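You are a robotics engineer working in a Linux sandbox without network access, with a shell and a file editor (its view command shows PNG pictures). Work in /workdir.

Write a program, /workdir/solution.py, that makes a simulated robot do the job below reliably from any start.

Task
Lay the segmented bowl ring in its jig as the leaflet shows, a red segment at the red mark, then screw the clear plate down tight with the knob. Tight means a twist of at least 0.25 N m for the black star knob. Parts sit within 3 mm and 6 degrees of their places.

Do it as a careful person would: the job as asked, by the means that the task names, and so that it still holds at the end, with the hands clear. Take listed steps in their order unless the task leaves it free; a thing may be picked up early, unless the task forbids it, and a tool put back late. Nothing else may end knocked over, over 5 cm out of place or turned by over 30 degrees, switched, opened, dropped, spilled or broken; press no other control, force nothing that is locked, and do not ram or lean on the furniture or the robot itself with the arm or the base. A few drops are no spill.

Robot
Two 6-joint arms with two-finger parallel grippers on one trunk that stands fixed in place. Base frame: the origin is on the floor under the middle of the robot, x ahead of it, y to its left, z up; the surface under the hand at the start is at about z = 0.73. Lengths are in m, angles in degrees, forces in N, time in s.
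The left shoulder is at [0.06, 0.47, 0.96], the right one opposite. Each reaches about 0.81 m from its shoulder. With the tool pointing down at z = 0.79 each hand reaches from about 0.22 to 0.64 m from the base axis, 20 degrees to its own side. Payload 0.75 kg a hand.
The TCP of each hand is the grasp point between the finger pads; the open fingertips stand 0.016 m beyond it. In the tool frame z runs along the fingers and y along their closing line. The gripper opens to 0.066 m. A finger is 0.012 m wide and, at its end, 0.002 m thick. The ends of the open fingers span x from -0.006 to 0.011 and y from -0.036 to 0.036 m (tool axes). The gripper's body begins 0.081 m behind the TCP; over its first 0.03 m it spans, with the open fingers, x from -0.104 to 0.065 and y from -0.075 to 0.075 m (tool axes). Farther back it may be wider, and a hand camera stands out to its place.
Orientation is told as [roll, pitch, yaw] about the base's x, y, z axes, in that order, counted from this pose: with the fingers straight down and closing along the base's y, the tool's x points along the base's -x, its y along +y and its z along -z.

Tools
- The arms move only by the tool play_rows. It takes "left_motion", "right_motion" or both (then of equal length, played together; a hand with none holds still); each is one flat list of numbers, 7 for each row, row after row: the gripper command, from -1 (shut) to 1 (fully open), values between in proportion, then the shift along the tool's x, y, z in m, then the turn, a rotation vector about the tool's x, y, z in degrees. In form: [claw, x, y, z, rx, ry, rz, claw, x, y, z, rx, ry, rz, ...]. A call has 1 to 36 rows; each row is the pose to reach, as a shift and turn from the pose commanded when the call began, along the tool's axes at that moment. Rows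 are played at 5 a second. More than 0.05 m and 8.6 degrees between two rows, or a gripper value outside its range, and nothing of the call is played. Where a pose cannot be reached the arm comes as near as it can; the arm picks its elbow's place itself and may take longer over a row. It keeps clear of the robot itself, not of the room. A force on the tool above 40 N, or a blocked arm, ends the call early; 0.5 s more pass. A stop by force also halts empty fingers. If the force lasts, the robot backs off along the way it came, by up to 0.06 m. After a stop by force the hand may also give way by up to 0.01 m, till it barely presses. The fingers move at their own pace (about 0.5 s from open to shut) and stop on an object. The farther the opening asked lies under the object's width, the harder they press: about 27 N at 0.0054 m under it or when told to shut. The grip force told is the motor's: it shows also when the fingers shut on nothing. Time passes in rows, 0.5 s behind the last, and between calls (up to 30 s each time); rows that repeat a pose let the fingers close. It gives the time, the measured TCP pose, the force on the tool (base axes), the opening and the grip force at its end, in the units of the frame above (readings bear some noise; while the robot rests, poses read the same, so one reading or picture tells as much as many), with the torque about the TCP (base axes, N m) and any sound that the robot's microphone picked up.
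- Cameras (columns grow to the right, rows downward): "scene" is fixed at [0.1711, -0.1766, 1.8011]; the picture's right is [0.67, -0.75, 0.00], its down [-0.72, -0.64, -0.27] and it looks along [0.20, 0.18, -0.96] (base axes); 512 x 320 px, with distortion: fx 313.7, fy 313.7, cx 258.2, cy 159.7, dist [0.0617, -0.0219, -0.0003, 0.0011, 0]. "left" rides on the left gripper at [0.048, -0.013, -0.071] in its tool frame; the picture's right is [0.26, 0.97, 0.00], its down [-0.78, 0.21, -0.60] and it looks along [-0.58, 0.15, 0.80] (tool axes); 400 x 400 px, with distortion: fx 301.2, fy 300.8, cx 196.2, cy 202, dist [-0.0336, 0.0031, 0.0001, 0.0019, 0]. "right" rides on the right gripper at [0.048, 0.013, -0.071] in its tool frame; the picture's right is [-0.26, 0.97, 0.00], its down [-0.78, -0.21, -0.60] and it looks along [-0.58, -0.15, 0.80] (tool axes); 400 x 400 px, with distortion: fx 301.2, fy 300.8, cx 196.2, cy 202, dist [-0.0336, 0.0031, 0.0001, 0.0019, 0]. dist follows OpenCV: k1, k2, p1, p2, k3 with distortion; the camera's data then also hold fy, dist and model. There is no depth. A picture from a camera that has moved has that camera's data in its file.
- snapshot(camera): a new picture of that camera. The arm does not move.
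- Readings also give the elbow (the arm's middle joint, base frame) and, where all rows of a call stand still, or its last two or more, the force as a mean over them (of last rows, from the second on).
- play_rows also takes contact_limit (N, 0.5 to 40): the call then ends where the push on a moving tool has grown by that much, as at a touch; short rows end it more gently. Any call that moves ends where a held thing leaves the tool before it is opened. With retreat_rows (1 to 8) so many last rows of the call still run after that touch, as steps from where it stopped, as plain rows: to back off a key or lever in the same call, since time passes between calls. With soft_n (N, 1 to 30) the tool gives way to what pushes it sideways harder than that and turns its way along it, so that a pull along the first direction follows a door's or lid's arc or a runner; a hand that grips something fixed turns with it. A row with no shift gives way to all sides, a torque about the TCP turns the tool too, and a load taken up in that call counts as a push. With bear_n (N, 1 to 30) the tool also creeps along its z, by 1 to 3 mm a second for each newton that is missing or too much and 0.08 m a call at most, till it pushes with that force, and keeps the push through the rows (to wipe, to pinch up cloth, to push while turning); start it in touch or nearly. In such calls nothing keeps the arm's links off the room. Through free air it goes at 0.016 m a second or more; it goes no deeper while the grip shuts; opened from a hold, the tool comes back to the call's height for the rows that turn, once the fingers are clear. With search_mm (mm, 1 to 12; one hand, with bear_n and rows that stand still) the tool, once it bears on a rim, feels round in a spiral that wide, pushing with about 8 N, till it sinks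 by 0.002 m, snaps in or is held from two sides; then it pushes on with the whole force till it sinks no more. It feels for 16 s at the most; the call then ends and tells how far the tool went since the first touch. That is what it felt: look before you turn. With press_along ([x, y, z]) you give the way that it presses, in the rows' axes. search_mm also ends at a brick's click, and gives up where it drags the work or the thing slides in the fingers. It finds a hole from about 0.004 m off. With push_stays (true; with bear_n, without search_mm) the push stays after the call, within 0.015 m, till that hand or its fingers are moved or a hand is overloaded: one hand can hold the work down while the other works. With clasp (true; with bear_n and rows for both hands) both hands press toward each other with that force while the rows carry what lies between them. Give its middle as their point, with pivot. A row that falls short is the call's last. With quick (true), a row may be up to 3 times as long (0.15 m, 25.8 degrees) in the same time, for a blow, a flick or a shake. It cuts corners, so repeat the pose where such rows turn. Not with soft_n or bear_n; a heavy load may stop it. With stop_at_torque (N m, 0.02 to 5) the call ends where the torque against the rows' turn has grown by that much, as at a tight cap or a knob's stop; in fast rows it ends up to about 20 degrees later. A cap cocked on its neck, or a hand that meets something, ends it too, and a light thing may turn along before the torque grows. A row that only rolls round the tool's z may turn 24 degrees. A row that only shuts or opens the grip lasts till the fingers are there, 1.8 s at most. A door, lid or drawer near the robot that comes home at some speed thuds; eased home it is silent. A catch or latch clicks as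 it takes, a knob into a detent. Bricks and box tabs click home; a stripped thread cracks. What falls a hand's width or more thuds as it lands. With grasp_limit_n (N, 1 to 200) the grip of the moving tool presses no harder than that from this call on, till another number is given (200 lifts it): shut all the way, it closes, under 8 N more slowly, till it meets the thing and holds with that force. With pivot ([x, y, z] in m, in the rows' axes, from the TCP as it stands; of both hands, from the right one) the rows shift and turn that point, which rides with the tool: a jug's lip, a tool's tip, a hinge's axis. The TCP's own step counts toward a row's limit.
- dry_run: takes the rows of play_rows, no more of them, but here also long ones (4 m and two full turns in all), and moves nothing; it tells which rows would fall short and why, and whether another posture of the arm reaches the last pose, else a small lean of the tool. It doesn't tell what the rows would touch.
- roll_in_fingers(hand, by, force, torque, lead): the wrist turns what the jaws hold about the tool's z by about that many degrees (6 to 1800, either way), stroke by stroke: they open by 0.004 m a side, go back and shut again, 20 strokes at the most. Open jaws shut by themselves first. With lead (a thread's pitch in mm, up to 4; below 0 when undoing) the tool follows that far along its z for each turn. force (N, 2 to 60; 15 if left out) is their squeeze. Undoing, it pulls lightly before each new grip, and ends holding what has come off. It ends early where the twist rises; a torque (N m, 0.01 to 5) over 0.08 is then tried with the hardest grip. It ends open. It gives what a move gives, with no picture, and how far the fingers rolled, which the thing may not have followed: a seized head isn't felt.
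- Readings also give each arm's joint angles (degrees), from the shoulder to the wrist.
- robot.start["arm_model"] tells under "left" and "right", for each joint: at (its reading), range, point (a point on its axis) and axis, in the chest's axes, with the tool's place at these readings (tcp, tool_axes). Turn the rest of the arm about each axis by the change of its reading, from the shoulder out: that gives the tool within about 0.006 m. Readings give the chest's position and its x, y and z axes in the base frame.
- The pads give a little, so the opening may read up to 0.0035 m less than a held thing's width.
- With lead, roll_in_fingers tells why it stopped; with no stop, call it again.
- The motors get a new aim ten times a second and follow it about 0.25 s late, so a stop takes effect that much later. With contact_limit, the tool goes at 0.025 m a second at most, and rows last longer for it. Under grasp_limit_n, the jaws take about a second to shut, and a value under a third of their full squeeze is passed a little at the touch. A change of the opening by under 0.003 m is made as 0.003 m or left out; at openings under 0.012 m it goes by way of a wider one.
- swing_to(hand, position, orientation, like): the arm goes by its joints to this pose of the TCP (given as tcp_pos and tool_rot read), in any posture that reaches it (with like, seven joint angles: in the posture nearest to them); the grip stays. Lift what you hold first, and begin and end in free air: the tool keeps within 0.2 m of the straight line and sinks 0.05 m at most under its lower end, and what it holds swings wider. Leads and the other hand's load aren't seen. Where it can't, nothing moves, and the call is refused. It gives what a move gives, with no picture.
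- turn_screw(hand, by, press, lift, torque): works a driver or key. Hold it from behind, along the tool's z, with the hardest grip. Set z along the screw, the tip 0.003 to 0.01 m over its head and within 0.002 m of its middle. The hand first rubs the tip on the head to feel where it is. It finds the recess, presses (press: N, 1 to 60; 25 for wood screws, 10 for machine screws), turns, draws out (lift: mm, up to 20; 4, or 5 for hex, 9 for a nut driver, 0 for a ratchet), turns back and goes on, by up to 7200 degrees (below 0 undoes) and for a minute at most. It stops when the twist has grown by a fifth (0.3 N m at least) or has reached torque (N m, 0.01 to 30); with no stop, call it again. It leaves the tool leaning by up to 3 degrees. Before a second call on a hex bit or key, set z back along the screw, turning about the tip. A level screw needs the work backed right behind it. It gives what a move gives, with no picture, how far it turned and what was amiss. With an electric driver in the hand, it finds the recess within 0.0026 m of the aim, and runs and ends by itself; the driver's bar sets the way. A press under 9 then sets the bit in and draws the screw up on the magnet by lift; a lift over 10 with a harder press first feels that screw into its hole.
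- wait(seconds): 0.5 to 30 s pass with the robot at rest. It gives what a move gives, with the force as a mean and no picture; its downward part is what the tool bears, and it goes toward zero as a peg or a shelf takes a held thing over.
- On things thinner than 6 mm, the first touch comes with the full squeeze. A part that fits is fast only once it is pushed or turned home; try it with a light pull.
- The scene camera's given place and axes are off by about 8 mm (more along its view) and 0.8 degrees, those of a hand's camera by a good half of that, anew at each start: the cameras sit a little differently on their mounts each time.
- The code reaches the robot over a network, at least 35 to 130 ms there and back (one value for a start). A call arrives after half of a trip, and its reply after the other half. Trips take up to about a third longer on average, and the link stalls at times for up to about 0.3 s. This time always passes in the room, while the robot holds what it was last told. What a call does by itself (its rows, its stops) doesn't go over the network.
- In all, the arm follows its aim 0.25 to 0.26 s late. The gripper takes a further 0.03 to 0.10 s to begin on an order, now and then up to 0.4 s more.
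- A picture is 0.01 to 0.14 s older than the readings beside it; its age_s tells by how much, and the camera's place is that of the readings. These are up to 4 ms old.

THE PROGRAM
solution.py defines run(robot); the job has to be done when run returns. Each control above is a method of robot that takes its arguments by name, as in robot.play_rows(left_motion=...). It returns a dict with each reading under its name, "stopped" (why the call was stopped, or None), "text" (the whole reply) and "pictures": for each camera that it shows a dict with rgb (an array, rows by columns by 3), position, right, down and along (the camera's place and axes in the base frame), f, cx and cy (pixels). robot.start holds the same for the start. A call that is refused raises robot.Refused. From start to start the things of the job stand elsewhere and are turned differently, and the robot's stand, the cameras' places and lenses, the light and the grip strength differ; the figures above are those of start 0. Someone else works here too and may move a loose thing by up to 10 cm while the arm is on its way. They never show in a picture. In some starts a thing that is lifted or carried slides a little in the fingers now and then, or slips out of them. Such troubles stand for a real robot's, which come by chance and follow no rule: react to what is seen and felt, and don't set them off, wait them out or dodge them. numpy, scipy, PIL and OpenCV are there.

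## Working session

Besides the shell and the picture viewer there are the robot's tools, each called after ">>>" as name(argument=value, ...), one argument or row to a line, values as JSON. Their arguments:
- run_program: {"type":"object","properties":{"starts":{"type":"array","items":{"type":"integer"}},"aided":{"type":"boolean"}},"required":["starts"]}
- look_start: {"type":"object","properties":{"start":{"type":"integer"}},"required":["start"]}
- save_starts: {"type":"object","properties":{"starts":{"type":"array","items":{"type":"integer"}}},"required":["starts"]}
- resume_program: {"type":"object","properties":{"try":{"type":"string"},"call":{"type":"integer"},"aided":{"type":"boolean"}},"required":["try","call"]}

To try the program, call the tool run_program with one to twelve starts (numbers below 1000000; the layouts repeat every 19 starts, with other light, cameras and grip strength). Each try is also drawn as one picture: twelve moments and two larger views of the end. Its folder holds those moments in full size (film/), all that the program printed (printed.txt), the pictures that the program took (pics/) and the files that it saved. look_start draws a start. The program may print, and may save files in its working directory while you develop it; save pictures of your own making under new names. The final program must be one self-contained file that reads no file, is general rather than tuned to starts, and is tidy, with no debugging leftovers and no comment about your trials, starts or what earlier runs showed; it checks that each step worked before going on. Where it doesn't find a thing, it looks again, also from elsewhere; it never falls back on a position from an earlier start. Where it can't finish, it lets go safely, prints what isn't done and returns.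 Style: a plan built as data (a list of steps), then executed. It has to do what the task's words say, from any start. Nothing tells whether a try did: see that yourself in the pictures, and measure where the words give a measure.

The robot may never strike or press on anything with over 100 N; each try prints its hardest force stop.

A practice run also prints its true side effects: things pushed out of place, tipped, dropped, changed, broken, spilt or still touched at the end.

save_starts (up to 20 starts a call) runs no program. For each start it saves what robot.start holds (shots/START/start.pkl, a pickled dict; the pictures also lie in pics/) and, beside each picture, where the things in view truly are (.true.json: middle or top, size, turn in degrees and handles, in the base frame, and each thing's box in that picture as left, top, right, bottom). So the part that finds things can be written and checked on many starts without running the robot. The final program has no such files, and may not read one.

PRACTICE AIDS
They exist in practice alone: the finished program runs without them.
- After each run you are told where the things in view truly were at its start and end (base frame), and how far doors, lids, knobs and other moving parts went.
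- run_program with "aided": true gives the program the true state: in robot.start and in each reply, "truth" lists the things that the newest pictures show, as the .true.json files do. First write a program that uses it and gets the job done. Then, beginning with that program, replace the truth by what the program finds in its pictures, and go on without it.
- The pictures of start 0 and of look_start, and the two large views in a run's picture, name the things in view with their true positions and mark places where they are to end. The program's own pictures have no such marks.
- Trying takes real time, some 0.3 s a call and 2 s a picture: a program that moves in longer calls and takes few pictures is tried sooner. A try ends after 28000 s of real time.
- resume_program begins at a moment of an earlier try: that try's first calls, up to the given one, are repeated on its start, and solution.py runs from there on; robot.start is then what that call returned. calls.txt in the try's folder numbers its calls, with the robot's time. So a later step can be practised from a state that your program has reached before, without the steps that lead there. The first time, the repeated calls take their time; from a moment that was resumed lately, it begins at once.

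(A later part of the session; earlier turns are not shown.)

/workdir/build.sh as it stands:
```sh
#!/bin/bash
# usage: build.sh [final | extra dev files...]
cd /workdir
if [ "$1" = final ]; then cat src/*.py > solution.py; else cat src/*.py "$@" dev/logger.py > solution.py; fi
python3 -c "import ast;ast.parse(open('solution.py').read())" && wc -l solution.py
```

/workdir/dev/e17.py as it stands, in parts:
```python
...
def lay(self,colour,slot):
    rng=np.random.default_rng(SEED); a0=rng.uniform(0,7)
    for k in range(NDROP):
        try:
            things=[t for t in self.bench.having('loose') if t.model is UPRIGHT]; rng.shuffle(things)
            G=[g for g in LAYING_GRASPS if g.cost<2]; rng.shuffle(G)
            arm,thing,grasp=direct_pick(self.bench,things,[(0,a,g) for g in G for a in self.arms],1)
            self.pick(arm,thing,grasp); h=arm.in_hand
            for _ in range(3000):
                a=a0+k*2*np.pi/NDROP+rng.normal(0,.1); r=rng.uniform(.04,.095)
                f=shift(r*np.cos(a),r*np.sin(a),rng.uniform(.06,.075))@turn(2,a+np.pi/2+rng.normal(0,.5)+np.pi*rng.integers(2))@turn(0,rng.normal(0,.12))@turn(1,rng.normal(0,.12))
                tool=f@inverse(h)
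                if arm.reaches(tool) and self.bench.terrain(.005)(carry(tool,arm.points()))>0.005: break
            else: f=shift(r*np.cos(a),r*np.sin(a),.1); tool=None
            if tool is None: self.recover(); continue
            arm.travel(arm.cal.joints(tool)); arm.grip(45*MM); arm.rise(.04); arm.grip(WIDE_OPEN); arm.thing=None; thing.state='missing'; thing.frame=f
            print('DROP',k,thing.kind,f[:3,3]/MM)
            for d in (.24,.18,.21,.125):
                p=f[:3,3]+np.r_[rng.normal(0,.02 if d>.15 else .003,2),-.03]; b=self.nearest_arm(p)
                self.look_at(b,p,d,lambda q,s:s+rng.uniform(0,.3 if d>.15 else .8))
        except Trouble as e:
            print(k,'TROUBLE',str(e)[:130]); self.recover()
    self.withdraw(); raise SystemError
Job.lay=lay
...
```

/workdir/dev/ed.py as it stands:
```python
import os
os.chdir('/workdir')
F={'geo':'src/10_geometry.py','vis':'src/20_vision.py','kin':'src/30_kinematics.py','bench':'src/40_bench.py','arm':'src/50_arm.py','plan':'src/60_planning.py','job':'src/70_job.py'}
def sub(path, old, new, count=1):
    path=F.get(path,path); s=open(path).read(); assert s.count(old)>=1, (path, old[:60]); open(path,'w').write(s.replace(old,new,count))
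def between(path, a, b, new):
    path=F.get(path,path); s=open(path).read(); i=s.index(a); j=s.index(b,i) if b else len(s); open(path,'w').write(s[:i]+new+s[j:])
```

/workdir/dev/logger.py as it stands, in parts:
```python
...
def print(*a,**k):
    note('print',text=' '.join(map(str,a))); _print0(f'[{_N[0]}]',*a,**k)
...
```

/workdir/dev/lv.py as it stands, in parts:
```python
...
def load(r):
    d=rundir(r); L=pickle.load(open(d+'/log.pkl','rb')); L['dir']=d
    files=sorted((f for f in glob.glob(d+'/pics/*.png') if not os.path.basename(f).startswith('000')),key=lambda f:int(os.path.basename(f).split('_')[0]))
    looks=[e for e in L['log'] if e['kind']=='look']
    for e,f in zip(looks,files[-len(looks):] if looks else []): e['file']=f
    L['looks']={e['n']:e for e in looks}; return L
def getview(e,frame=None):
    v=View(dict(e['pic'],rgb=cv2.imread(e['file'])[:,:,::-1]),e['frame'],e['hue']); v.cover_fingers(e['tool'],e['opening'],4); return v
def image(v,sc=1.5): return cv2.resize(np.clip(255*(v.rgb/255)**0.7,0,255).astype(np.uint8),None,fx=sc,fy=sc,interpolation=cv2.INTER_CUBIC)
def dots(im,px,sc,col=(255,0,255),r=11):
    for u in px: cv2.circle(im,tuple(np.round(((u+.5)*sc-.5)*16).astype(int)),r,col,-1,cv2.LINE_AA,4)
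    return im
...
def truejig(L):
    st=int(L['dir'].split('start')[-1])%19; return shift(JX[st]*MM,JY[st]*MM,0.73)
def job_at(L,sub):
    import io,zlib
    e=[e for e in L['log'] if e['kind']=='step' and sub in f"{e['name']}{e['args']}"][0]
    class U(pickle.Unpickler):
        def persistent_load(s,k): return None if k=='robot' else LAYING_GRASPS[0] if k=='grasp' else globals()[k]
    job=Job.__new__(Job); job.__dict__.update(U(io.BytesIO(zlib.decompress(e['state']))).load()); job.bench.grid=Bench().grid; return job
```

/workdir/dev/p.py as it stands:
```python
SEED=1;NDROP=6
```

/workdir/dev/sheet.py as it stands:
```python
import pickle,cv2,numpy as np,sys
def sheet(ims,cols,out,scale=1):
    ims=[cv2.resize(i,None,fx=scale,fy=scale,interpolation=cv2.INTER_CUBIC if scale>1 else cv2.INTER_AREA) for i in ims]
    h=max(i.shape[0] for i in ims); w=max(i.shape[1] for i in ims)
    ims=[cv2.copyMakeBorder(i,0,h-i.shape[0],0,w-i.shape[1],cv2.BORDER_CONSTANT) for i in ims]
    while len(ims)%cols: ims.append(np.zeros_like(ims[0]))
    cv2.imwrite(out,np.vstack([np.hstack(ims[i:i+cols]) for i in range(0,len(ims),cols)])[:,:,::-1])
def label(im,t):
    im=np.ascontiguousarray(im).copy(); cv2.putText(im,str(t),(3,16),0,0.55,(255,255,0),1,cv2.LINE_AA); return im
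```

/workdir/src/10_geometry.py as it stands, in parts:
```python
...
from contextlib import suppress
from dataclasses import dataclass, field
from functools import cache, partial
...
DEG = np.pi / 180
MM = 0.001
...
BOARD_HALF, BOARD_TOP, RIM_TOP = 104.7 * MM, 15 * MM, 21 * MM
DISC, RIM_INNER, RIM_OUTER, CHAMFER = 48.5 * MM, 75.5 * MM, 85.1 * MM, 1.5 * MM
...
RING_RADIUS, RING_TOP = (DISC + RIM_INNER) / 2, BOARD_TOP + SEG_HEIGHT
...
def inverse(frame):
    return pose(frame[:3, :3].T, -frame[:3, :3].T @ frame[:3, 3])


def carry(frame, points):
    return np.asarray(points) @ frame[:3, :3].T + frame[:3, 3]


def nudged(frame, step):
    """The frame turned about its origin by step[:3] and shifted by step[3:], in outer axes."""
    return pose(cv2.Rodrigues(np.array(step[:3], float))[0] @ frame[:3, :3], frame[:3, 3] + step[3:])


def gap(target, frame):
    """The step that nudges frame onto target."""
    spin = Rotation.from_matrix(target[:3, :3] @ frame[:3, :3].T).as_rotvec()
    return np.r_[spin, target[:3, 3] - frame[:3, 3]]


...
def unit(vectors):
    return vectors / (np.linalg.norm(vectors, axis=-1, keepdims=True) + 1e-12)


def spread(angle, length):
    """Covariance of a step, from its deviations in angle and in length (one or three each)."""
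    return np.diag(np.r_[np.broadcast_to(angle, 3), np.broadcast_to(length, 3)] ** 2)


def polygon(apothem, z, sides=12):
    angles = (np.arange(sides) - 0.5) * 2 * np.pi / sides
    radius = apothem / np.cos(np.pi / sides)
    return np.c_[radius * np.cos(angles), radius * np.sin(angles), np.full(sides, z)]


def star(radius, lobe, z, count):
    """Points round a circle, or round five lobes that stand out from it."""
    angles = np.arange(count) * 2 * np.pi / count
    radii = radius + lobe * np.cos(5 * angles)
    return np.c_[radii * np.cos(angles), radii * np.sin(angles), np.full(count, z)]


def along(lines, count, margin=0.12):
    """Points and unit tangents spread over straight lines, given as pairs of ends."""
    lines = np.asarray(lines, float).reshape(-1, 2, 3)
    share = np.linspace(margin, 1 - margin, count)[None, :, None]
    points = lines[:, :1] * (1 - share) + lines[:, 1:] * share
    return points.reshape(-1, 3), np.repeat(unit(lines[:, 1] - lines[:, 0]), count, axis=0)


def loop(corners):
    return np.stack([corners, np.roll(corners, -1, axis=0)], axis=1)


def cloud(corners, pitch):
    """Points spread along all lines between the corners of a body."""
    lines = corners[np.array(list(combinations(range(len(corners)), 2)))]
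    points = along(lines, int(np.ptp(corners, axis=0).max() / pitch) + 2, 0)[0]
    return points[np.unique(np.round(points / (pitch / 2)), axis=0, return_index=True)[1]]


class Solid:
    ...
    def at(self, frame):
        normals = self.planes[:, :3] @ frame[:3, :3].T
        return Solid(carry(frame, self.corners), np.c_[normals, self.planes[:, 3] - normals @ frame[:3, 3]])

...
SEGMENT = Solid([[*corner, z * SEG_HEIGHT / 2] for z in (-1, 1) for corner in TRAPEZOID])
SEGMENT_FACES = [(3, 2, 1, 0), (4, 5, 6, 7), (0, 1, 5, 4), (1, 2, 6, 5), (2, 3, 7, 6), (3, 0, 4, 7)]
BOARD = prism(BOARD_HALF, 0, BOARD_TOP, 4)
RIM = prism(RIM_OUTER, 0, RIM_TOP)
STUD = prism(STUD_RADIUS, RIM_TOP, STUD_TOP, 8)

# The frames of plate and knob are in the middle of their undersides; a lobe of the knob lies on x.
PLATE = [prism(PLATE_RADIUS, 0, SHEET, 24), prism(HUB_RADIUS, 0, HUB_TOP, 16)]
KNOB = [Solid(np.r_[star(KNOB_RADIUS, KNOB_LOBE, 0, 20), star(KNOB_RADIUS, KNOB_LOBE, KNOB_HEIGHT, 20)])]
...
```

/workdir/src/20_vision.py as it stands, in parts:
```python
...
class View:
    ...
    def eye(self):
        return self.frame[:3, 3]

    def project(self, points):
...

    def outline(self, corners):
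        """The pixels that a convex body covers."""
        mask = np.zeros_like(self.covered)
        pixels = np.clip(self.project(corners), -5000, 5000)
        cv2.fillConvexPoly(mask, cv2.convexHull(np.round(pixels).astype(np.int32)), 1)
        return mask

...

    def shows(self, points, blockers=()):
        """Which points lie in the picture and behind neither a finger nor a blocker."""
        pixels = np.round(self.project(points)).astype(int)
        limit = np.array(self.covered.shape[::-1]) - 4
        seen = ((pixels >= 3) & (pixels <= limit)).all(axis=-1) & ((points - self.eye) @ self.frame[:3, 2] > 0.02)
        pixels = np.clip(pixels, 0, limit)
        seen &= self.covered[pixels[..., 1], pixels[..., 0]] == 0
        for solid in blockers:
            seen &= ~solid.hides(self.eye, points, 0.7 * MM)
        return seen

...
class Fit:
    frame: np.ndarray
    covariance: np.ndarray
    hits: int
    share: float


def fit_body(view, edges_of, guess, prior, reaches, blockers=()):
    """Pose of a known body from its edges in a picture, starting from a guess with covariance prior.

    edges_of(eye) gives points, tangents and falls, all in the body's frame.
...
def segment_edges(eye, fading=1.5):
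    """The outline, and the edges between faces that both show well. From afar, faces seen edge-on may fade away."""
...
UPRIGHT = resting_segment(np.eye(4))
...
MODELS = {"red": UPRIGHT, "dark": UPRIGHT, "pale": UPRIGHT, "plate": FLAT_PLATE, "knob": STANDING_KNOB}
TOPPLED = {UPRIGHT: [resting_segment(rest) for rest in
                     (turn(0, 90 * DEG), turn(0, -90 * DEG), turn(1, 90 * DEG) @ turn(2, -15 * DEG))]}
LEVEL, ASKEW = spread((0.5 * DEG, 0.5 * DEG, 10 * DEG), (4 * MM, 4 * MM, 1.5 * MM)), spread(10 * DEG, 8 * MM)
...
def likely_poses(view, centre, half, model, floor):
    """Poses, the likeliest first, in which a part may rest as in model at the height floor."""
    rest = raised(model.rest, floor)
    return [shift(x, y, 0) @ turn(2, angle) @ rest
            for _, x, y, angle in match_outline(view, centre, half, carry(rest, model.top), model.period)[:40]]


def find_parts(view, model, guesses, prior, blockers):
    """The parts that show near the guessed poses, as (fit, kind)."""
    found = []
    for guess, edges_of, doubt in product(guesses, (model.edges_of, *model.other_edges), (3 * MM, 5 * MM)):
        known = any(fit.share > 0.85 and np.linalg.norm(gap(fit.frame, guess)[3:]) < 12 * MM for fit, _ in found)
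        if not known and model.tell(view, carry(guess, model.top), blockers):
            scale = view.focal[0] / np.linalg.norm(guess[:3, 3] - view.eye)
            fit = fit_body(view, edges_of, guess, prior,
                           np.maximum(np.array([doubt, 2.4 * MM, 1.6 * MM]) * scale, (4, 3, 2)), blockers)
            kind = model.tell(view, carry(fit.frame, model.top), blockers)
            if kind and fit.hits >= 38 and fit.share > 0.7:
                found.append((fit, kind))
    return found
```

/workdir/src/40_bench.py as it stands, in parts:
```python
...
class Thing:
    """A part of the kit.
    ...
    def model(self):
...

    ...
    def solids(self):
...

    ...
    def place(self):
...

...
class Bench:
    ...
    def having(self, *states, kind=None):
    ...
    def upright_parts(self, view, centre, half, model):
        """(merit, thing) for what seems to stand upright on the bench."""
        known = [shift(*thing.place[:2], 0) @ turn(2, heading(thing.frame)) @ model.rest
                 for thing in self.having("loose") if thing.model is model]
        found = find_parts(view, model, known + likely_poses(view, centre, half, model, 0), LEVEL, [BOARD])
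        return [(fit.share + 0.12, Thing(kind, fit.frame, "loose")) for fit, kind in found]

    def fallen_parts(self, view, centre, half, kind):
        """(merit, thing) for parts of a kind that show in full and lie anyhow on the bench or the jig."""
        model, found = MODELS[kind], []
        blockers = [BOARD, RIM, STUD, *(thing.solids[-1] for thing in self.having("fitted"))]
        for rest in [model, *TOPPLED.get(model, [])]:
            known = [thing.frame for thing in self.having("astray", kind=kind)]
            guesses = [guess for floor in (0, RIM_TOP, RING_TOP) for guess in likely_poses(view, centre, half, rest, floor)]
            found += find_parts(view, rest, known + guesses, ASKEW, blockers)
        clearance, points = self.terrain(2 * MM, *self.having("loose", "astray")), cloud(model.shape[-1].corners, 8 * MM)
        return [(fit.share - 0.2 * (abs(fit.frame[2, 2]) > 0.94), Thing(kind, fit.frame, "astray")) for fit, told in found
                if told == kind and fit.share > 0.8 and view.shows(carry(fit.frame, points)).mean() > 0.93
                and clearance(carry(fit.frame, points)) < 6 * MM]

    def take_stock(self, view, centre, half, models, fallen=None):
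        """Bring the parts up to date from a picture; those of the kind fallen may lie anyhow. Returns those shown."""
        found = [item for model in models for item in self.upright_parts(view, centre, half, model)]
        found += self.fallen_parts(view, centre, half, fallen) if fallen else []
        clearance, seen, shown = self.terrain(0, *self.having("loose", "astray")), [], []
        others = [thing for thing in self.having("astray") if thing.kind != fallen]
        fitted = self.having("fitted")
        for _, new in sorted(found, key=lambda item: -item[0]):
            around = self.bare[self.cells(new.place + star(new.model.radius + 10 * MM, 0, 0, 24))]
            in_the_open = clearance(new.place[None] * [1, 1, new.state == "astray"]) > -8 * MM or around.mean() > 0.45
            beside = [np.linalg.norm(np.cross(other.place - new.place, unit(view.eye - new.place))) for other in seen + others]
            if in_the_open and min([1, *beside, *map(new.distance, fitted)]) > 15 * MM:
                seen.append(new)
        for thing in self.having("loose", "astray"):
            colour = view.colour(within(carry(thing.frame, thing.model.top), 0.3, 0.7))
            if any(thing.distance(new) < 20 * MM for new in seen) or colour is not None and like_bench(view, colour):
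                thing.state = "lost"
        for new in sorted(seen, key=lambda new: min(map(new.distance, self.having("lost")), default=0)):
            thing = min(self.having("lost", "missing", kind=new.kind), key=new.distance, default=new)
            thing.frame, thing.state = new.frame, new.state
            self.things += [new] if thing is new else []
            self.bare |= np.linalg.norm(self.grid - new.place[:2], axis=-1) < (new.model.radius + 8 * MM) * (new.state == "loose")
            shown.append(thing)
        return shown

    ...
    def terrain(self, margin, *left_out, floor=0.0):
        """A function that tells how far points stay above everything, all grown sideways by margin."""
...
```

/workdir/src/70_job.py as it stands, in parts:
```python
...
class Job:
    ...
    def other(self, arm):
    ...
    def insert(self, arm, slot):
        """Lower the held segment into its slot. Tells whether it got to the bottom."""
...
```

```bash
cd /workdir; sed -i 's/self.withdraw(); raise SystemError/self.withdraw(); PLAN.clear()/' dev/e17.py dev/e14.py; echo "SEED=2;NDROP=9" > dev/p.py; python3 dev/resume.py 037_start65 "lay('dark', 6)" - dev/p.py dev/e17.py
```

```text
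1822 solution.py
037_start65 call 141
```

>>> resume_program(
  try="037_start65",
  call=141,
  aided=true,
)

```text
start 65: the program ran to its end; ended at 1057 s after 226 calls; force stops 0; side effects: none; picture: runs/039_start65/film.png
truly, at the start (base frame, m): red segment middle [0.43, 0.334, 0.741], turned -146.0 degrees; pale segment middle [0.333, -0.1, 0.741], turned 45.0 degrees; dark segment middle [0.276, 0.102, 0.741], turned -88.0 degrees; pale segment middle [0.32, -0.17, 0.741], turned 11.0 degrees; red segment middle [0.459, -0.178, 0.741], turned 8.0 degrees; pale segment middle [0.3, 0.463, 0.741], turned -53.0 degrees; dark segment middle [0.289, -0.025, 0.741], turned 123.0 degrees; pale segment middle [0.328, 0.353, 0.741], turned 85.0 degrees; red segment middle [0.301, -0.253, 0.741], turned 145.0 degrees; pale segment middle [0.342, 0.292, 0.741], turned 75.0 degrees; dark segment middle [0.451, -0.104, 0.741], turned 161.0 degrees; pale segment middle [0.392, 0.18, 0.741], turned -40.0 degrees; clear press plate middle [0.568, 0.318, 0.742], turned -98.0 degrees; black star knob middle [0.517, -0.137, 0.742], turned -86.0 degrees; dark wooden button middle [0.365, 0.63, 0.749], turned -90.0 degrees; pale cross head middle [0.515, 0.645, 0.753], turned -12.0 degrees
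truly, at the end (base frame, m): red segment middle [0.403, 0.048, 0.756], turned -89.0 degrees; pale segment middle [0.339, 0.047, 0.746], turned 149.0 degrees; dark segment middle [0.331, -0.014, 0.743], turned -160.0 degrees; pale segment middle [0.373, 0.098, 0.756], turned -67.0 degrees; red segment middle [0.497, -0.003, 0.756], turned 30.0 degrees; pale segment middle [0.52, 0.066, 0.764], turned -115.0 degrees; dark segment middle [0.433, -0.003, 0.758], turned 141.0 degrees; pale segment middle [0.534, 0.035, 0.762], turned -152.0 degrees; red segment middle [0.496, 0.104, 0.756], turned 150.0 degrees; pale segment middle [0.512, -0.004, 0.778], turned 16.0 degrees; dark segment middle [0.443, 0.085, 0.762], turned 50.0 degrees; pale segment middle [0.572, 0.207, 0.741], turned 69.0 degrees; clear press plate middle [0.568, 0.318, 0.742], turned -98.0 degrees; black star knob middle [0.517, -0.137, 0.742], turned -86.0 degrees; dark wooden button middle [0.365, 0.63, 0.749], turned -90.0 degrees; fittings block middle [0.365, 0.7, 0.74], turned -90.0 degrees
[155] DROP 0 dark [-8.24 50.71 71.22]
[178] DROP 1 pale [-77.73  45.68  60.05]
[203] DROP 2 pale [-79.2   -7.77  63.18]
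[226] DROP 3 dark [-76.6  -50.65  62.98]
[255] DROP 4 dark [  9.63 -58.16  62.8 ]
[279] DROP 5 pale [ 37.39 -47.87  67.08]
[306] DROP 6 pale [ 37.27 -15.28  71.4 ]
[330] DROP 7 pale [76.4  34.09 64.  ]
[352] DROP 8 pale [32.18 73.39 63.48]
calls 367 t 1056.5 cpu 10
```

```bash
cd /workdir && cat > dev/t40.py <<'E'
# stray finder evaluation on aided datasets: t40.py RUN.. [-v]
import sys; sys.path.insert(0,'/workdir/dev')
from lv import *
import time
from multiprocessing import Pool
def one(job):
    r,n=job; L=LS[r]; e=L['looks'][n]; v=getview(e); J=inverse(truejig(L)); b=job_at(L,'lay').bench
    b.things=[Thing(k,f,s) for k,f,s in e['things']]
    T=[(t['name'].split()[0] if 'segment' in t['name'] else 'plate' if 'plate' in t['name'] else 'knob' if 'knob' in t['name'] else '',carry(J,t['centre']),t.get('tilt',0),t['yaw']) for t in e['truth']]
    strays=[t for t in T if t[0] and not any(o.kind==t[0] and np.linalg.norm(o.place[:2]-t[1][:2])<.008 for o in b.having('loose','fitted'))]
    drop=[x for x in L['log'] if x['kind']=='print' and 'DROP' in x['text'] and x['n']<=n][-1]['text'].split()[2]
    f=e['frame']; s=f[:3,:3]@unit(np.array([0,-.1,1])); d=(f[2,3]-.03)/-s[2]; p=f[:3,3]+s*d
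    b.things+=[Thing(drop,np.eye(4),'lost') for _ in range(9)]; t0=time.time()
    got=[t for t in b.take_stock(v,p[:2],.75*d if d>.15 else .04,[MODELS[drop]],drop) if t.state=='astray' or any(np.linalg.norm(t.place[:2]-u[1][:2])<.012 for u in strays)]
    out=[]; M=MODELS[drop]; mid=lambda t:carry(t.frame,M.shape[-1].corners.mean(0))
    for k,c,tilt,yaw in strays:
        if k==drop and v.shows(c+star(.022,0,.008,12)).all() and abs(c-p)[:2].max()<(.7*d if d>.15 else .035):
            m=[t for t in got if np.linalg.norm(mid(t)-c)<.02]
            out.append(('hit' if m else 'miss',r,n,d,k,c,tilt,(mid(m[0])-c,np.degrees(np.arccos(min(1,abs(m[0].frame[2,2])))),m[0].frame) if m else None))
    out+=[('false',r,n,d,t.kind,mid(t),0,(0,0,t.frame)) for t in got if not any(u[0]==t.kind and np.linalg.norm(mid(t)-u[1])<.02 for u in T)]
    return out,time.time()-t0
LS={r:load(r) for r in sys.argv[1:] if r[0]!='-'}
jobs=[(r,n) for r,L in LS.items() for n,e in L['looks'].items() if e['who'].startswith('look_at<lay')]
with Pool(2) as P: R=P.map(one,jobs)
O=[o for r,t in R for o in r]; pickle.dump(O,open('t40.pkl','wb')); print('pics',len(jobs),'s/pic %.1f'%np.mean([t for r,t in R]))
for near in (False,True):
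    S=[o for o in O if (o[3]<.15)==near]; H=[o for o in S if o[0]=='hit']
    te=np.array([abs(o[7][1]-min(o[6],180-o[6])) for o in H]); pe=np.array([np.linalg.norm(o[7][0]) for o in H])/MM
    print('near' if near else 'far ','hit',len(H),'miss',sum(o[0]=='miss' for o in S),'false',sum(o[0]=='false' for o in S),'pos err',np.percentile(pe,[50,90,100]),'tilt err',np.percentile(te,[50,90,100]),'bad',int(((pe>6)|(te>10)).sum()))
if '-v' in sys.argv:
    for o in O:
        if o[0]!='hit' or np.linalg.norm(o[7][0])>.006 or abs(o[7][1]-min(o[6],180-o[6]))>10: print(o[0],f'{o[1]}:{o[2]}:'+':'.join(map(str,(o[5]/MM).round().astype(int))),o[4],'d %.2f'%o[3],'tilt',o[6],*([o[7][0]/MM,round(o[7][1])] if o[0]=='hit' else []))
E
python3 dev/t40.py 038 039 -v
```

```text
pics 60 s/pic 11.6
far  hit 57 miss 7 false 37 pos err [ 3.5  8.8 19.3] tilt err [ 2.   6.4 25.2] bad 17
near hit 4 miss 0 false 2 pos err [1.4 5.4 7.1] tilt err [ 0.4 18.3 25.8] bad 1
false 038:197:-55:30:19 pale d 0.26 tilt 0
false 038:197:56:-32:14 pale d 0.26 tilt 0
false 038:197:1:-64:28 pale d 0.26 tilt 0
false 038:199:-10:-59:26 pale d 0.19 tilt 0
false 038:199:-55:31:31 pale d 0.19 tilt 0
hit 038:201:-48:-30:32 pale d 0.23 tilt 91 [-3.4 -1.9  5.6] 88
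false 038:201:-52:29:29 pale d 0.23 tilt 0
false 038:201:-1:-61:31 pale d 0.23 tilt 0
false 038:217:4:-63:16 pale d 0.25 tilt 0
false 038:224:-44:24:35 pale d 0.22 tilt 0
false 038:224:52:29:27 pale d 0.22 tilt 0
false 038:224:52:-29:29 pale d 0.22 tilt 0
false 038:224:2:-61:29 pale d 0.22 tilt 0
false 038:227:4:-64:14 pale d 0.14 tilt 0
hit 038:244:56:-37:33 pale d 0.24 tilt 28 [-0.4  4.4 -4.2] 4
false 038:244:56:28:24 pale d 0.24 tilt 0
false 038:244:3:-62:29 pale d 0.24 tilt 0
miss 038:247:56:-37:33 pale d 0.18 tilt 28
hit 038:249:56:-37:33 pale d 0.21 tilt 28 [ 0.7 -1.2 10. ] 6
false 038:249:2:-62:29 pale d 0.21 tilt 0
hit 038:252:56:-37:33 pale d 0.13 tilt 28 [2.1 1.5 6.7] 2
hit 038:270:-48:-30:32 pale d 0.24 tilt 91 [ 3.  -0.3  7.4] 89
miss 038:270:77:50:33 pale d 0.24 tilt 90
hit 038:270:56:-37:33 pale d 0.24 tilt 28 [ 1.6  3.8 18.8] 3
false 038:270:0:64:13 pale d 0.24 tilt 0
miss 038:272:56:-37:33 pale d 0.18 tilt 28
false 038:272:48:35:16 pale d 0.18 tilt 0
false 038:272:-52:31:14 pale d 0.18 tilt 0
false 038:272:3:-61:14 pale d 0.18 tilt 0
false 038:272:2:61:15 pale d 0.18 tilt 0
hit 038:274:77:50:33 pale d 0.21 tilt 90 [-4.5 -3.7  3. ] 86
miss 038:274:56:-37:33 pale d 0.21 tilt 28
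hit 038:277:56:-37:33 pale d 0.18 tilt 28 [0.9 3.6 0.7] 12
false 038:277:7:64:19 pale d 0.18 tilt 0
false 038:294:53:34:33 pale d 0.25 tilt 0
false 038:294:-1:67:29 pale d 0.25 tilt 0
false 038:294:-42:45:48 pale d 0.25 tilt 0
false 038:296:-2:64:14 pale d 0.19 tilt 0
miss 038:298:-48:-30:32 pale d 0.22 tilt 91
false 038:298:1:64:28 pale d 0.22 tilt 0
hit 038:319:-48:-30:32 pale d 0.25 tilt 91 [ -1.4  -6.2 -10.8] 82
miss 038:319:56:-37:33 pale d 0.25 tilt 28
false 038:319:1:-58:17 pale d 0.25 tilt 0
false 038:319:-53:35:29 pale d 0.25 tilt 0
false 038:322:-55:36:39 pale d 0.18 tilt 0
hit 038:326:-48:-30:32 pale d 0.22 tilt 91 [ -3.8  -6.6 -14.7] 88
false 038:326:-49:32:38 pale d 0.22 tilt 0
false 038:329:-57:33:38 pale d 0.13 tilt 0
hit 039:158:-22:35:32 dark d 0.25 tilt 0 [0.4 1.7 6.9] 6
hit 039:160:-22:35:32 dark d 0.19 tilt 0 [ 1.8 -0.8 -7. ] 1
hit 039:163:-22:35:32 dark d 0.22 tilt 0 [ -3.8   0.2 -10.3] 3
false 039:206:-55:-29:22 pale d 0.24 tilt 0
miss 039:208:-126:-3:16 pale d 0.18 tilt 90
hit 039:210:-126:-3:16 pale d 0.21 tilt 90 [ 4.  -3.  -5.5] 90
hit 039:233:-134:-64:13 dark d 0.18 tilt 90 [ 6.2  0.2 -1.9] 86
hit 039:238:-22:35:32 dark d 0.21 tilt 0 [  3.    8.2 -12. ] 4
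false 039:288:2:-59:28 pale d 0.22 tilt 0
false 039:288:-108:-55:14 pale d 0.22 tilt 0
false 039:309:55:30:18 pale d 0.25 tilt 0
false 039:309:13:-57:33 pale d 0.25 tilt 0
hit 039:315:68:-15:32 pale d 0.22 tilt 0 [ 1.8  0.5 -5.8] 2
hit 039:315:47:-54:48 pale d 0.22 tilt 0 [ 0.2 -0.8 -6.2] 2
false 039:315:-110:-55:12 pale d 0.22 tilt 0
false 039:356:-46:-26:18 pale d 0.24 tilt 0
```

```bash
cd /workdir && cat > dev/t41.py <<'E'
import sys; sys.path.insert(0,'/workdir/dev')
from lv import *
from copy import copy
O=pickle.load(open('t40.pkl','rb')); LS={r:load(r) for r in {o[1] for o in O}}
JIG_LINES=np.concatenate([loop(polygon(a,z)) for a,z in [(DISC-CHAMFER,RIM_TOP),(DISC,BOARD_TOP),(RIM_INNER,BOARD_TOP),(RIM_INNER+CHAMFER,RIM_TOP),(RIM_OUTER,RIM_TOP),(RIM_OUTER,BOARD_TOP)]]+[loop(polygon(BOARD_HALF,z,4)) for z in (0,BOARD_TOP)])
SEG_LINES=np.concatenate([loop(SEGMENT.corners[list(f)]) for f in SEGMENT_FACES])
def unexplained(v,fitted,w):
    v=copy(v); v.covered=v.covered.copy()
    lines=np.concatenate([JIG_LINES,*(carry(f,SEG_LINES) for f in fitted)])
    px=v.project(along(lines,9,0)[0]).reshape(len(lines),-1,2)
    cv2.polylines(v.covered,np.round(px).astype(np.int32),False,1,max(1,round(w*v.focal[0]/v.eye[2]))); return v
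for w in (1.5*MM,3*MM):
  res={'hit':[],'false':[]}
  for o in O:
    if o[0]=='miss': continue
    L=LS[o[1]]; e=L['looks'][o[2]]; v=getview(e); fitted=[f for k,f,s in e['things'] if s=='fitted']; fr=o[7][2]
    bl=[BOARD,RIM,STUD,*(SEGMENT.at(f) for f in fitted)]
    u=unexplained(v,fitted,w); best=(0,0)
    for eo in (segment_edges,partial(segment_edges,fading=0)):
        f=fit_body(u,eo,fr,spread(.01*DEG,.01*MM),(2.4,),bl); best=max(best,(f.hits,round(f.share,2)))
    res[o[0]].append(best)
  print(w)
  for k in res: print(k,[(a,float(b)) for a,b in sorted(res[k])][:30] if k=='hit' else [(a,float(b)) for a,b in sorted(res[k])][-30:])
E
python3 dev/t41.py
```

```text
0.0015
hit [(17, 0.68), (20, 1.0), (25, 0.96), (33, 0.89), (34, 0.62), (34, 0.87), (35, 0.76), (37, 0.88), (37, 1.0), (39, 0.78), (40, 1.0), (41, 0.93), (41, 1.0), (42, 0.66), (42, 0.95), (42, 1.0), (43, 1.0), (44, 1.0), (45, 0.88), (45, 0.98), (46, 1.0), (47, 0.98), (49, 1.0), (50, 0.71), (51, 0.86), (51, 0.98), (52, 1.0), (52, 1.0), (54, 0.89), (54, 0.98)]
false [(9, 0.56), (9, 0.6), (10, 1.0), (11, 1.0), (12, 0.92), (12, 0.92), (12, 1.0), (13, 0.57), (13, 0.87), (14, 0.78), (16, 1.0), (17, 0.65), (17, 1.0), (18, 0.78), (18, 1.0), (18, 1.0), (19, 0.7), (19, 1.0), (19, 1.0), (20, 1.0), (20, 1.0), (22, 0.63), (22, 1.0), (25, 0.78), (25, 0.86), (26, 0.76), (26, 0.9), (29, 1.0), (31, 0.62), (35, 0.62)]
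0.003
hit [(12, 0.6), (16, 1.0), (19, 0.95), (27, 0.77), (28, 1.0), (30, 0.94), (31, 0.89), (31, 1.0), (32, 0.76), (33, 0.62), (35, 0.95), (37, 1.0), (37, 1.0), (38, 0.64), (38, 0.95), (38, 1.0), (39, 0.7), (39, 0.8), (39, 0.87), (39, 0.98), (41, 0.93), (41, 1.0), (44, 1.0), (44, 1.0), (45, 0.98), (46, 1.0), (47, 0.72), (47, 1.0), (50, 0.93), (52, 1.0)]
false [(0, 0.0), (0, 0.0), (0, 0.0), (0, 0.0), (0, 0.0), (0, 0.0), (0, 0.0), (0, 0.0), (0, 0.0), (1, 0.07), (1, 0.11), (2, 0.25), (4, 0.33), (6, 0.75), (7, 0.47), (8, 0.67), (10, 0.91), (11, 1.0), (11, 1.0), (12, 0.5), (12, 0.92), (13, 0.76), (14, 0.64), (14, 0.82), (18, 1.0), (22, 0.85), (24, 0.8), (24, 1.0), (31, 0.69), (32, 0.67)]
```

```bash
cd /workdir && cat > dev/t42.py <<'E'
import sys; sys.path.insert(0,'/workdir/dev')
from lv import *
L=load('038'); ims=[]; rng=np.random.default_rng(0); c=np.array([56,-37,33])*MM
for n in (244,247,249,252):
    e=L['looks'][n]; v=getview(e); fitted=[f for k,f,s in e['things'] if s=='fitted']; bl=[BOARD,RIM,STUD,*(SEGMENT.at(f) for f in fitted)]
    G=[g for rest in [UPRIGHT,*TOPPLED[UPRIGHT]] for fl in (RIM_TOP,RING_TOP) for g in likely_poses(v,c,.03,rest,fl)]; R=[]
    sc=v.focal[0]/np.linalg.norm(c-v.eye)
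    for g in G:
        for k in range(30):
            h=nudged(g,np.r_[rng.normal(0,18*DEG,2),rng.normal(0,5*DEG),0,0,0]) if k else g
            f=fit_body(v,segment_edges,h,ASKEW,np.maximum(np.array([4*MM,2.4*MM,1.6*MM])*sc,(4,3,2)),bl)
            if f.hits>38 and np.linalg.norm(f.frame[:3,3]-c)<.025: R.append((f,k))
    R.sort(key=lambda r:-r[0].share); print(n,len(G),[(f.hits,round(float(f.share),2),round(np.degrees(np.arccos(abs(f.frame[2,2])))),round(np.linalg.norm(f.frame[:3,3]-c)/MM),k) for f,k in R[:7]],'level',[(f.hits,round(float(f.share),2),round(np.degrees(np.arccos(abs(f.frame[2,2]))))) for f,k in R if k==0][:2])
    s=400/(80*sc*MM); im=image(v,s); f=R[0][0]; P=carry(f.frame,segment_edges(carry(inverse(f.frame),v.eye))[0]); dots(im,v.project(P[v.shows(P,bl)]),s,r=20)
    u=np.clip((v.project(c)*s).astype(int),0,int(400*s)); ims.append(label(np.ascontiguousarray(cv2.copyMakeBorder(im,200,200,200,200,0)[u[1]:u[1]+400,u[0]:u[0]+400]),str(n)))
sheet(ims,4,'a.png')
E
python3 dev/t42.py
```

```text
244 49 [(102, 0.99, 25, 2, 4), (102, 0.99, 25, 2, 10), (102, 0.99, 25, 2, 11), (103, 0.98, 25, 2, 18), (88, 0.98, 23, 4, 6), (81, 0.93, 22, 5, 13), (80, 0.92, 23, 4, 26)] level [(57, 0.63, 88), (56, 0.62, 86)]
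247 43 [(40, 0.77, 9, 20, 25), (61, 0.76, 3, 8, 12), (39, 0.75, 10, 20, 22), (59, 0.73, 17, 8, 2), (59, 0.73, 17, 7, 13), (58, 0.72, 7, 10, 24), (57, 0.71, 7, 9, 3)] level [(54, 0.68, 5), (43, 0.64, 3)]
249 37 [(62, 0.68, 16, 6, 27), (55, 0.68, 16, 9, 25), (60, 0.67, 20, 6, 7), (53, 0.65, 13, 8, 6), (58, 0.65, 84, 10, 15), (54, 0.64, 82, 17, 10), (52, 0.64, 22, 9, 16)] level [(54, 0.59, 81), (53, 0.58, 83)]
252 55 [(79, 0.87, 23, 2, 5), (61, 0.8, 7, 9, 20), (48, 0.79, 16, 10, 22), (48, 0.79, 16, 10, 24), (40, 0.77, 12, 4, 23), (40, 0.77, 8, 8, 22), (41, 0.76, 9, 6, 15)] level [(39, 0.75, 3), (59, 0.65, 85)]
```

View /workdir/dev/a.png

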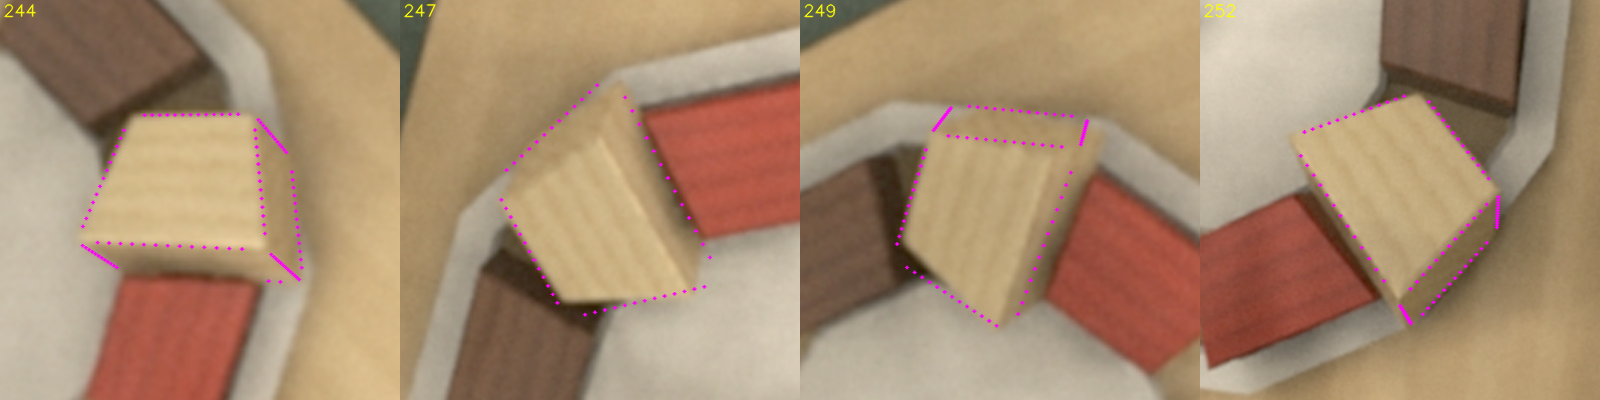

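```bash
cd /workdir && cat > dev/ed3.py <<'E'
import sys; sys.path.insert(0,'dev')
from ed import *
sub('vis','''    hits: int
    share: float

''','''    hits: int
    share: float

    def merit(self):
        return self.hits * (self.share - 0.5)

''')
sub('vis','''    def shows(self, points, blockers=()):''','''    def without(self, lines):
        """A copy in which straight lines, given as pairs of ends, are covered."""
        view, pixels = copy(self), self.project(along(lines, 9, 0)[0]).reshape(len(lines), -1, 2)
        view.covered = cv2.polylines(self.covered.copy(), np.clip(pixels, -5000, 5000).round().astype(np.int32), False, 1,
                                     round(3 * MM * self.focal[0] / self.eye[2]))
        return view

    def shows(self, points, blockers=()):''')
sub('geo','from dataclasses import','from copy import copy\nfrom dataclasses import')
sub('geo','''
# The frames of plate and knob''','''SEGMENT_LINES = np.concatenate([loop(SEGMENT.corners[list(face)]) for face in SEGMENT_FACES])
JIG_LINES = np.concatenate([loop(polygon(*outline)) for outline in [
    (DISC - CHAMFER, RIM_TOP), (DISC, BOARD_TOP), (RIM_INNER, BOARD_TOP), (RIM_INNER + CHAMFER, RIM_TOP),
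    (RIM_OUTER, RIM_TOP), (RIM_OUTER, BOARD_TOP), (BOARD_HALF, BOARD_TOP, 4), (BOARD_HALF, 0, 4)]])

# The frames of plate and knob''')
between('vis','def find_parts(',None,'''def fit_part(view, edges_of, guess, prior, doubt, blockers):
    """As fit_body, with the edges at first looked for as far off as doubt."""
    scale = view.focal[0] / np.linalg.norm(guess[:3, 3] - view.eye)
    return fit_body(view, edges_of, guess, prior, np.maximum(np.array([doubt, 2.4 * MM, 1.6 * MM]) * scale, (4, 3, 2)), blockers)


def find_upright(view, model, guesses):
    """The parts that show upright on the bench near the guessed poses, as (fit, kind)."""
    found = []
    for guess, edges_of, doubt in product(guesses, (model.edges_of, *model.other_edges), (3 * MM, 5 * MM)):
        known = any(fit.share > 0.85 and np.linalg.norm(gap(fit.frame, guess)[3:]) < 12 * MM for fit, _ in found)
        if not known and model.tell(view, carry(guess, model.top), [BOARD]):
            fit = fit_part(view, edges_of, guess, LEVEL, doubt, [BOARD])
            kind = model.tell(view, carry(fit.frame, model.top), [BOARD])
            if kind and fit.hits >= 38 and fit.share > 0.7:
                found.append((fit, kind))
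    return found


def find_fallen(view, model, guesses, blockers, lines):
    """Fits of the parts that lie anyhow near the guessed poses. Edges that lie on the known lines prove nothing."""
    def proof(fit):
        return fit_part(rest, model.edges_of, fit.frame, spread(0.01 * DEG, 0.01 * MM), 0, blockers).hits

    rest, starts, found = view.without(lines), [], []
    for fit in sorted((fit_part(view, model.edges_of, guess, ASKEW, 4 * MM, blockers) for guess in guesses), key=Fit.merit)[::-1]:
        if fit.share > 0.5 and all(view.apart(fit.frame[:3, 3], other.frame[:3, 3]) > 12 * MM for other in starts) and proof(fit) > 16:
            starts.append(fit)
    for fit in starts[:6]:
        for count, step in enumerate(np.random.default_rng(0).normal(size=(100, 6)) * np.repeat((15 * DEG, 2.5 * MM), 3)):
            if fit.share < 0.95:
                edges_of = (model.edges_of, *model.other_edges)[-(count % 2)]
                fit = max(fit, fit_part(view, edges_of, nudged(fit.frame, step), ASKEW, 4 * MM, blockers), key=Fit.merit)
        found += [fit] if fit.hits >= 38 and fit.share > 0.8 and proof(fit) > 25 else []
    return found
''')
sub('vis','''    def outline(self, corners):''','''    def apart(self, point, other):
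        """How far other lies beside the line of sight to point."""
        return np.linalg.norm(np.cross(other - point, unit(self.eye - point)))

    def outline(self, corners):''')
sub('bench','find_parts(view, model, known + likely_poses(view, centre, half, model, 0), LEVEL, [BOARD])','find_upright(view, model, known + likely_poses(view, centre, half, model, 0))')
between('bench','        model, found = MODELS[kind], []','    def take_stock(','''        model, fitted = MODELS[kind], [thing for thing in self.having("fitted") if thing.model is UPRIGHT]
        blockers = [BOARD, RIM, STUD, *(thing.solids[0] for thing in fitted)]
        guesses = [thing.frame for thing in self.having("astray", kind=kind)]
        guesses += [guess for rest, floor in product([model, *TOPPLED.get(model, [])], (0, RIM_TOP, RING_TOP))
                    for guess in likely_poses(view, centre, half, rest, floor)
                    if rest.tell(view, carry(guess, rest.top), blockers) == kind]
        lines = np.concatenate([JIG_LINES, *(carry(thing.frame, SEGMENT_LINES) for thing in fitted)])
        clearance, points = self.terrain(2 * MM, *self.having("loose", "astray")), cloud(model.shape[-1].corners, 8 * MM)
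        return [(fit.share - 0.2 * (abs(fit.frame[2, 2]) > 0.94), Thing(kind, fit.frame, "astray"))
                for fit in find_fallen(view, model, guesses, blockers, lines)
                if view.shows(carry(fit.frame, points)).mean() > 0.93 and clearance(carry(fit.frame, points)) < 6 * MM]

''')
sub('bench','''[np.linalg.norm(np.cross(other.place - new.place, unit(view.eye - new.place))) for other in seen + others]''','''[view.apart(new.place, other.place) for other in seen + others]''')
E
python3 dev/ed3.py && ./build.sh && python3 dev/t40.py 038 039 -v
```

```text
1835 solution.py
pics 60 s/pic 6.3
far  hit 54 miss 10 false 1 pos err [ 1.9  7.3 12.8] tilt err [ 1.4  5.  16.2] bad 6
near hit 3 miss 1 false 0 pos err [1.3 1.4 1.5] tilt err [0.7 1.1 1.2] bad 0
miss 038:247:56:-37:33 pale d 0.18 tilt 28
miss 038:249:56:-37:33 pale d 0.21 tilt 28
miss 038:252:56:-37:33 pale d 0.13 tilt 28
hit 038:270:-48:-30:32 pale d 0.24 tilt 91 [ 3.  -0.3  7.4] 89
miss 038:270:56:-37:33 pale d 0.24 tilt 28
miss 038:272:56:-37:33 pale d 0.18 tilt 28
false 038:272:49:35:16 pale d 0.18 tilt 0
miss 038:277:56:-37:33 pale d 0.18 tilt 28
hit 038:294:34:141:13 pale d 0.25 tilt 90 [ 0.5 -0.5 10.6] 84
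miss 038:298:-48:-30:32 pale d 0.22 tilt 91
miss 038:298:34:141:13 pale d 0.22 tilt 90
hit 038:319:-48:-30:32 pale d 0.25 tilt 91 [-1.8  4.3 11.9] 87
miss 038:319:56:-37:33 pale d 0.25 tilt 28
hit 038:326:-48:-30:32 pale d 0.22 tilt 91 [-2.6  5.8  9.6] 87
miss 039:158:-22:35:32 dark d 0.25 tilt 0
miss 039:163:-22:35:32 dark d 0.22 tilt 0
hit 039:210:-126:-3:16 pale d 0.21 tilt 90 [ -0.4  -2.  -11.8] 85
hit 039:315:47:-54:48 pale d 0.22 tilt 0 [-0.1 -4.2 -9.4] 16
```

```bash
cd /workdir && cat > dev/t43.py <<'E'
import sys; sys.path.insert(0,'/workdir/dev')
from lv import *
for a in sys.argv[1:]:
    r,n,*c,kind=a.split(':'); L=load(r); n=int(n); c=np.array(c,float)*MM
    e=L['looks'][n]; v=getview(e); fitted=[f for k,f,s in e['things'] if s=='fitted']; bl=[BOARD,RIM,STUD,*(SEGMENT.at(f) for f in fitted)]
    G=[g for rest in [UPRIGHT,*TOPPLED[UPRIGHT]] for fl in (0,RIM_TOP,RING_TOP) for g in likely_poses(v,c,.04,rest,fl) if rest.tell(v,carry(g,rest.top),bl)==kind and v.apart(c,g[:3,3])<.02]
    rest=v.without(np.concatenate([JIG_LINES,*(carry(f,SEGMENT_LINES) for f in fitted)]))
    proof=lambda f:fit_part(rest,segment_edges,f.frame,spread(.01*DEG,.01*MM),0,bl).hits
    d=lambda f:(f.hits,round(float(f.share),2),'tilt',round(np.degrees(np.arccos(abs(f.frame[2,2])))),'err',round(np.linalg.norm(f.frame[:3,3]-c)/MM),'proof',proof(f))
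    F=sorted((fit_part(v,segment_edges,g,ASKEW,4*MM,bl) for g in G),key=Fit.merit)[::-1]
    print(a,len(G),[d(f) for f in F[:2]])
    for k,(sa,sl,N) in enumerate([(15,2.5,100),(22,4,100),(22,4,300)]):
        o=[]
        for f in F[:3]:
            for count,step in enumerate(np.random.default_rng(0).normal(size=(N,6))*np.repeat((sa*DEG,sl*MM),3)):
                if f.share<.95: f=max(f,fit_part(v,(segment_edges,partial(segment_edges,fading=0))[count%2],nudged(f.frame,step),ASKEW,4*MM,bl),key=Fit.merit)
            o.append(d(f))
        print('   ',sa,sl,N,o)
E
python3 dev/t43.py 038:252:56:-37:33:pale 038:247:56:-37:33:pale 038:249:56:-37:33:pale 039:158:-22:35:32:dark 038:298:34:141:13:pale
```

```text
038:252:56:-37:33:pale 17 [(44, 0.85, 'tilt', 2, 'err', 7, 'proof', 13), (44, 0.68, 'tilt', 5, 'err', 5, 'proof', 19)]
    15 2.5 100 [(79, 0.99, 'tilt', 26, 'err', 0, 'proof', 41), (79, 0.99, 'tilt', 26, 'err', 1, 'proof', 43), (53, 0.66, 'tilt', 69, 'err', 14, 'proof', 19)]
    22 4 100 [(62, 0.93, 'tilt', 22, 'err', 1, 'proof', 27), (79, 0.99, 'tilt', 26, 'err', 1, 'proof', 42), (56, 0.62, 'tilt', 81, 'err', 16, 'proof', 23)]
    22 4 300 [(89, 0.98, 'tilt', 26, 'err', 1, 'proof', 40), (79, 0.99, 'tilt', 26, 'err', 1, 'proof', 42), (49, 0.68, 'tilt', 88, 'err', 12, 'proof', 13)]
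038:247:56:-37:33:pale 17 [(55, 0.7, 'tilt', 5, 'err', 7, 'proof', 39), (79, 0.61, 'tilt', 88, 'err', 4, 'proof', 48)]
    15 2.5 100 [(95, 0.92, 'tilt', 27, 'err', 1, 'proof', 51), (76, 0.72, 'tilt', 77, 'err', 13, 'proof', 31), (95, 0.92, 'tilt', 27, 'err', 2, 'proof', 51)]
    22 4 100 [(93, 0.9, 'tilt', 27, 'err', 1, 'proof', 54), (79, 0.61, 'tilt', 88, 'err', 4, 'proof', 48), (26, 0.87, 'tilt', 23, 'err', 18, 'proof', 19)]
    22 4 300 [(95, 0.92, 'tilt', 27, 'err', 2, 'proof', 54), (67, 0.64, 'tilt', 79, 'err', 6, 'proof', 35), (33, 0.97, 'tilt', 26, 'err', 20, 'proof', 24)]
038:249:56:-37:33:pale 18 [(38, 0.73, 'tilt', 89, 'err', 8, 'proof', 19), (27, 0.75, 'tilt', 2, 'err', 23, 'proof', 8)]
    15 2.5 100 [(58, 0.74, 'tilt', 84, 'err', 11, 'proof', 12), (92, 0.89, 'tilt', 27, 'err', 2, 'proof', 42), (39, 0.7, 'tilt', 78, 'err', 9, 'proof', 22)]
    22 4 100 [(38, 0.73, 'tilt', 89, 'err', 8, 'proof', 19), (19, 0.95, 'tilt', 23, 'err', 19, 'proof', 16), (49, 0.63, 'tilt', 58, 'err', 11, 'proof', 28)]
    22 4 300 [(38, 0.73, 'tilt', 89, 'err', 8, 'proof', 19), (19, 0.95, 'tilt', 23, 'err', 19, 'proof', 16), (58, 0.65, 'tilt', 56, 'err', 4, 'proof', 24)]
039:158:-22:35:32:dark 17 [(52, 1.0, 'tilt', 8, 'err', 10, 'proof', 42), (52, 1.0, 'tilt', 6, 'err', 7, 'proof', 42)]
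    15 2.5 100 [(52, 1.0, 'tilt', 8, 'err', 10, 'proof', 42), (52, 1.0, 'tilt', 6, 'err', 7, 'proof', 42), (51, 0.98, 'tilt', 2, 'err', 10, 'proof', 37)]
    22 4 100 [(52, 1.0, 'tilt', 8, 'err', 10, 'proof', 42), (52, 1.0, 'tilt', 6, 'err', 7, 'proof', 42), (51, 0.98, 'tilt', 2, 'err', 10, 'proof', 37)]
    22 4 300 [(52, 1.0, 'tilt', 8, 'err', 10, 'proof', 42), (52, 1.0, 'tilt', 6, 'err', 7, 'proof', 42), (51, 0.98, 'tilt', 2, 'err', 10, 'proof', 37)]
038:298:34:141:13:pale 22 [(52, 1.0, 'tilt', 89, 'err', 10, 'proof', 52), (52, 1.0, 'tilt', 89, 'err', 5, 'proof', 52)]
    15 2.5 100 [(52, 1.0, 'tilt', 89, 'err', 10, 'proof', 52), (52, 1.0, 'tilt', 89, 'err', 5, 'proof', 52), (74, 0.81, 'tilt', 82, 'err', 12, 'proof', 75)]
    22 4 100 [(52, 1.0, 'tilt', 89, 'err', 10, 'proof', 52), (52, 1.0, 'tilt', 89, 'err', 5, 'proof', 52), (73, 0.8, 'tilt', 80, 'err', 8, 'proof', 72)]
    22 4 300 [(52, 1.0, 'tilt', 89, 'err', 10, 'proof', 52), (52, 1.0, 'tilt', 89, 'err', 5, 'proof', 52), (78, 0.86, 'tilt', 84, 'err', 9, 'proof', 78)]
```

```bash
cd /workdir && python3 - <<'E'
import pickle,glob
for d in sorted(glob.glob('runs/0[1-3]*')):
    try: L=pickle.load(open(d+'/log.pkl','rb'))
    except Exception: continue
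    for e in L['log']:
        if e['kind']=='call' and 'left the tool' in str(e['r'].get('stopped')): print(d[5:],e['n'],e['who'],e['r']['stopped'][:22])
        if e['kind']=='print' and 'slipped out' in e['text']: print(d[5:],e['n'],e['text'])
E
```

```text
022_start7 656 swing<travel<park<run<run stopped (left hand): t
024_start23 343 play<follow<rise<pick<fetch<start_knob stopped in row 6 (righ
028_start45 367 play<follow<rise<lay_plate<attempt<run stopped in row 6 (left
029_start45 366 play<follow<travel<put_down<lay_plate<attempt stopped in row 4 (left
029_start45 482 play<follow<rise<pick<lay_plate<attempt stopped in row 6 (left
029_start45 584 play<follow<rise<pick<lay_plate<attempt stopped in row 6 (left
029_start45 870 play<follow<travel<put_down<lay_plate<attempt stopped in row 4 (left
037_start61 349 order<play<follow<rise<pick<fetch stopped in row 6 (righ
```

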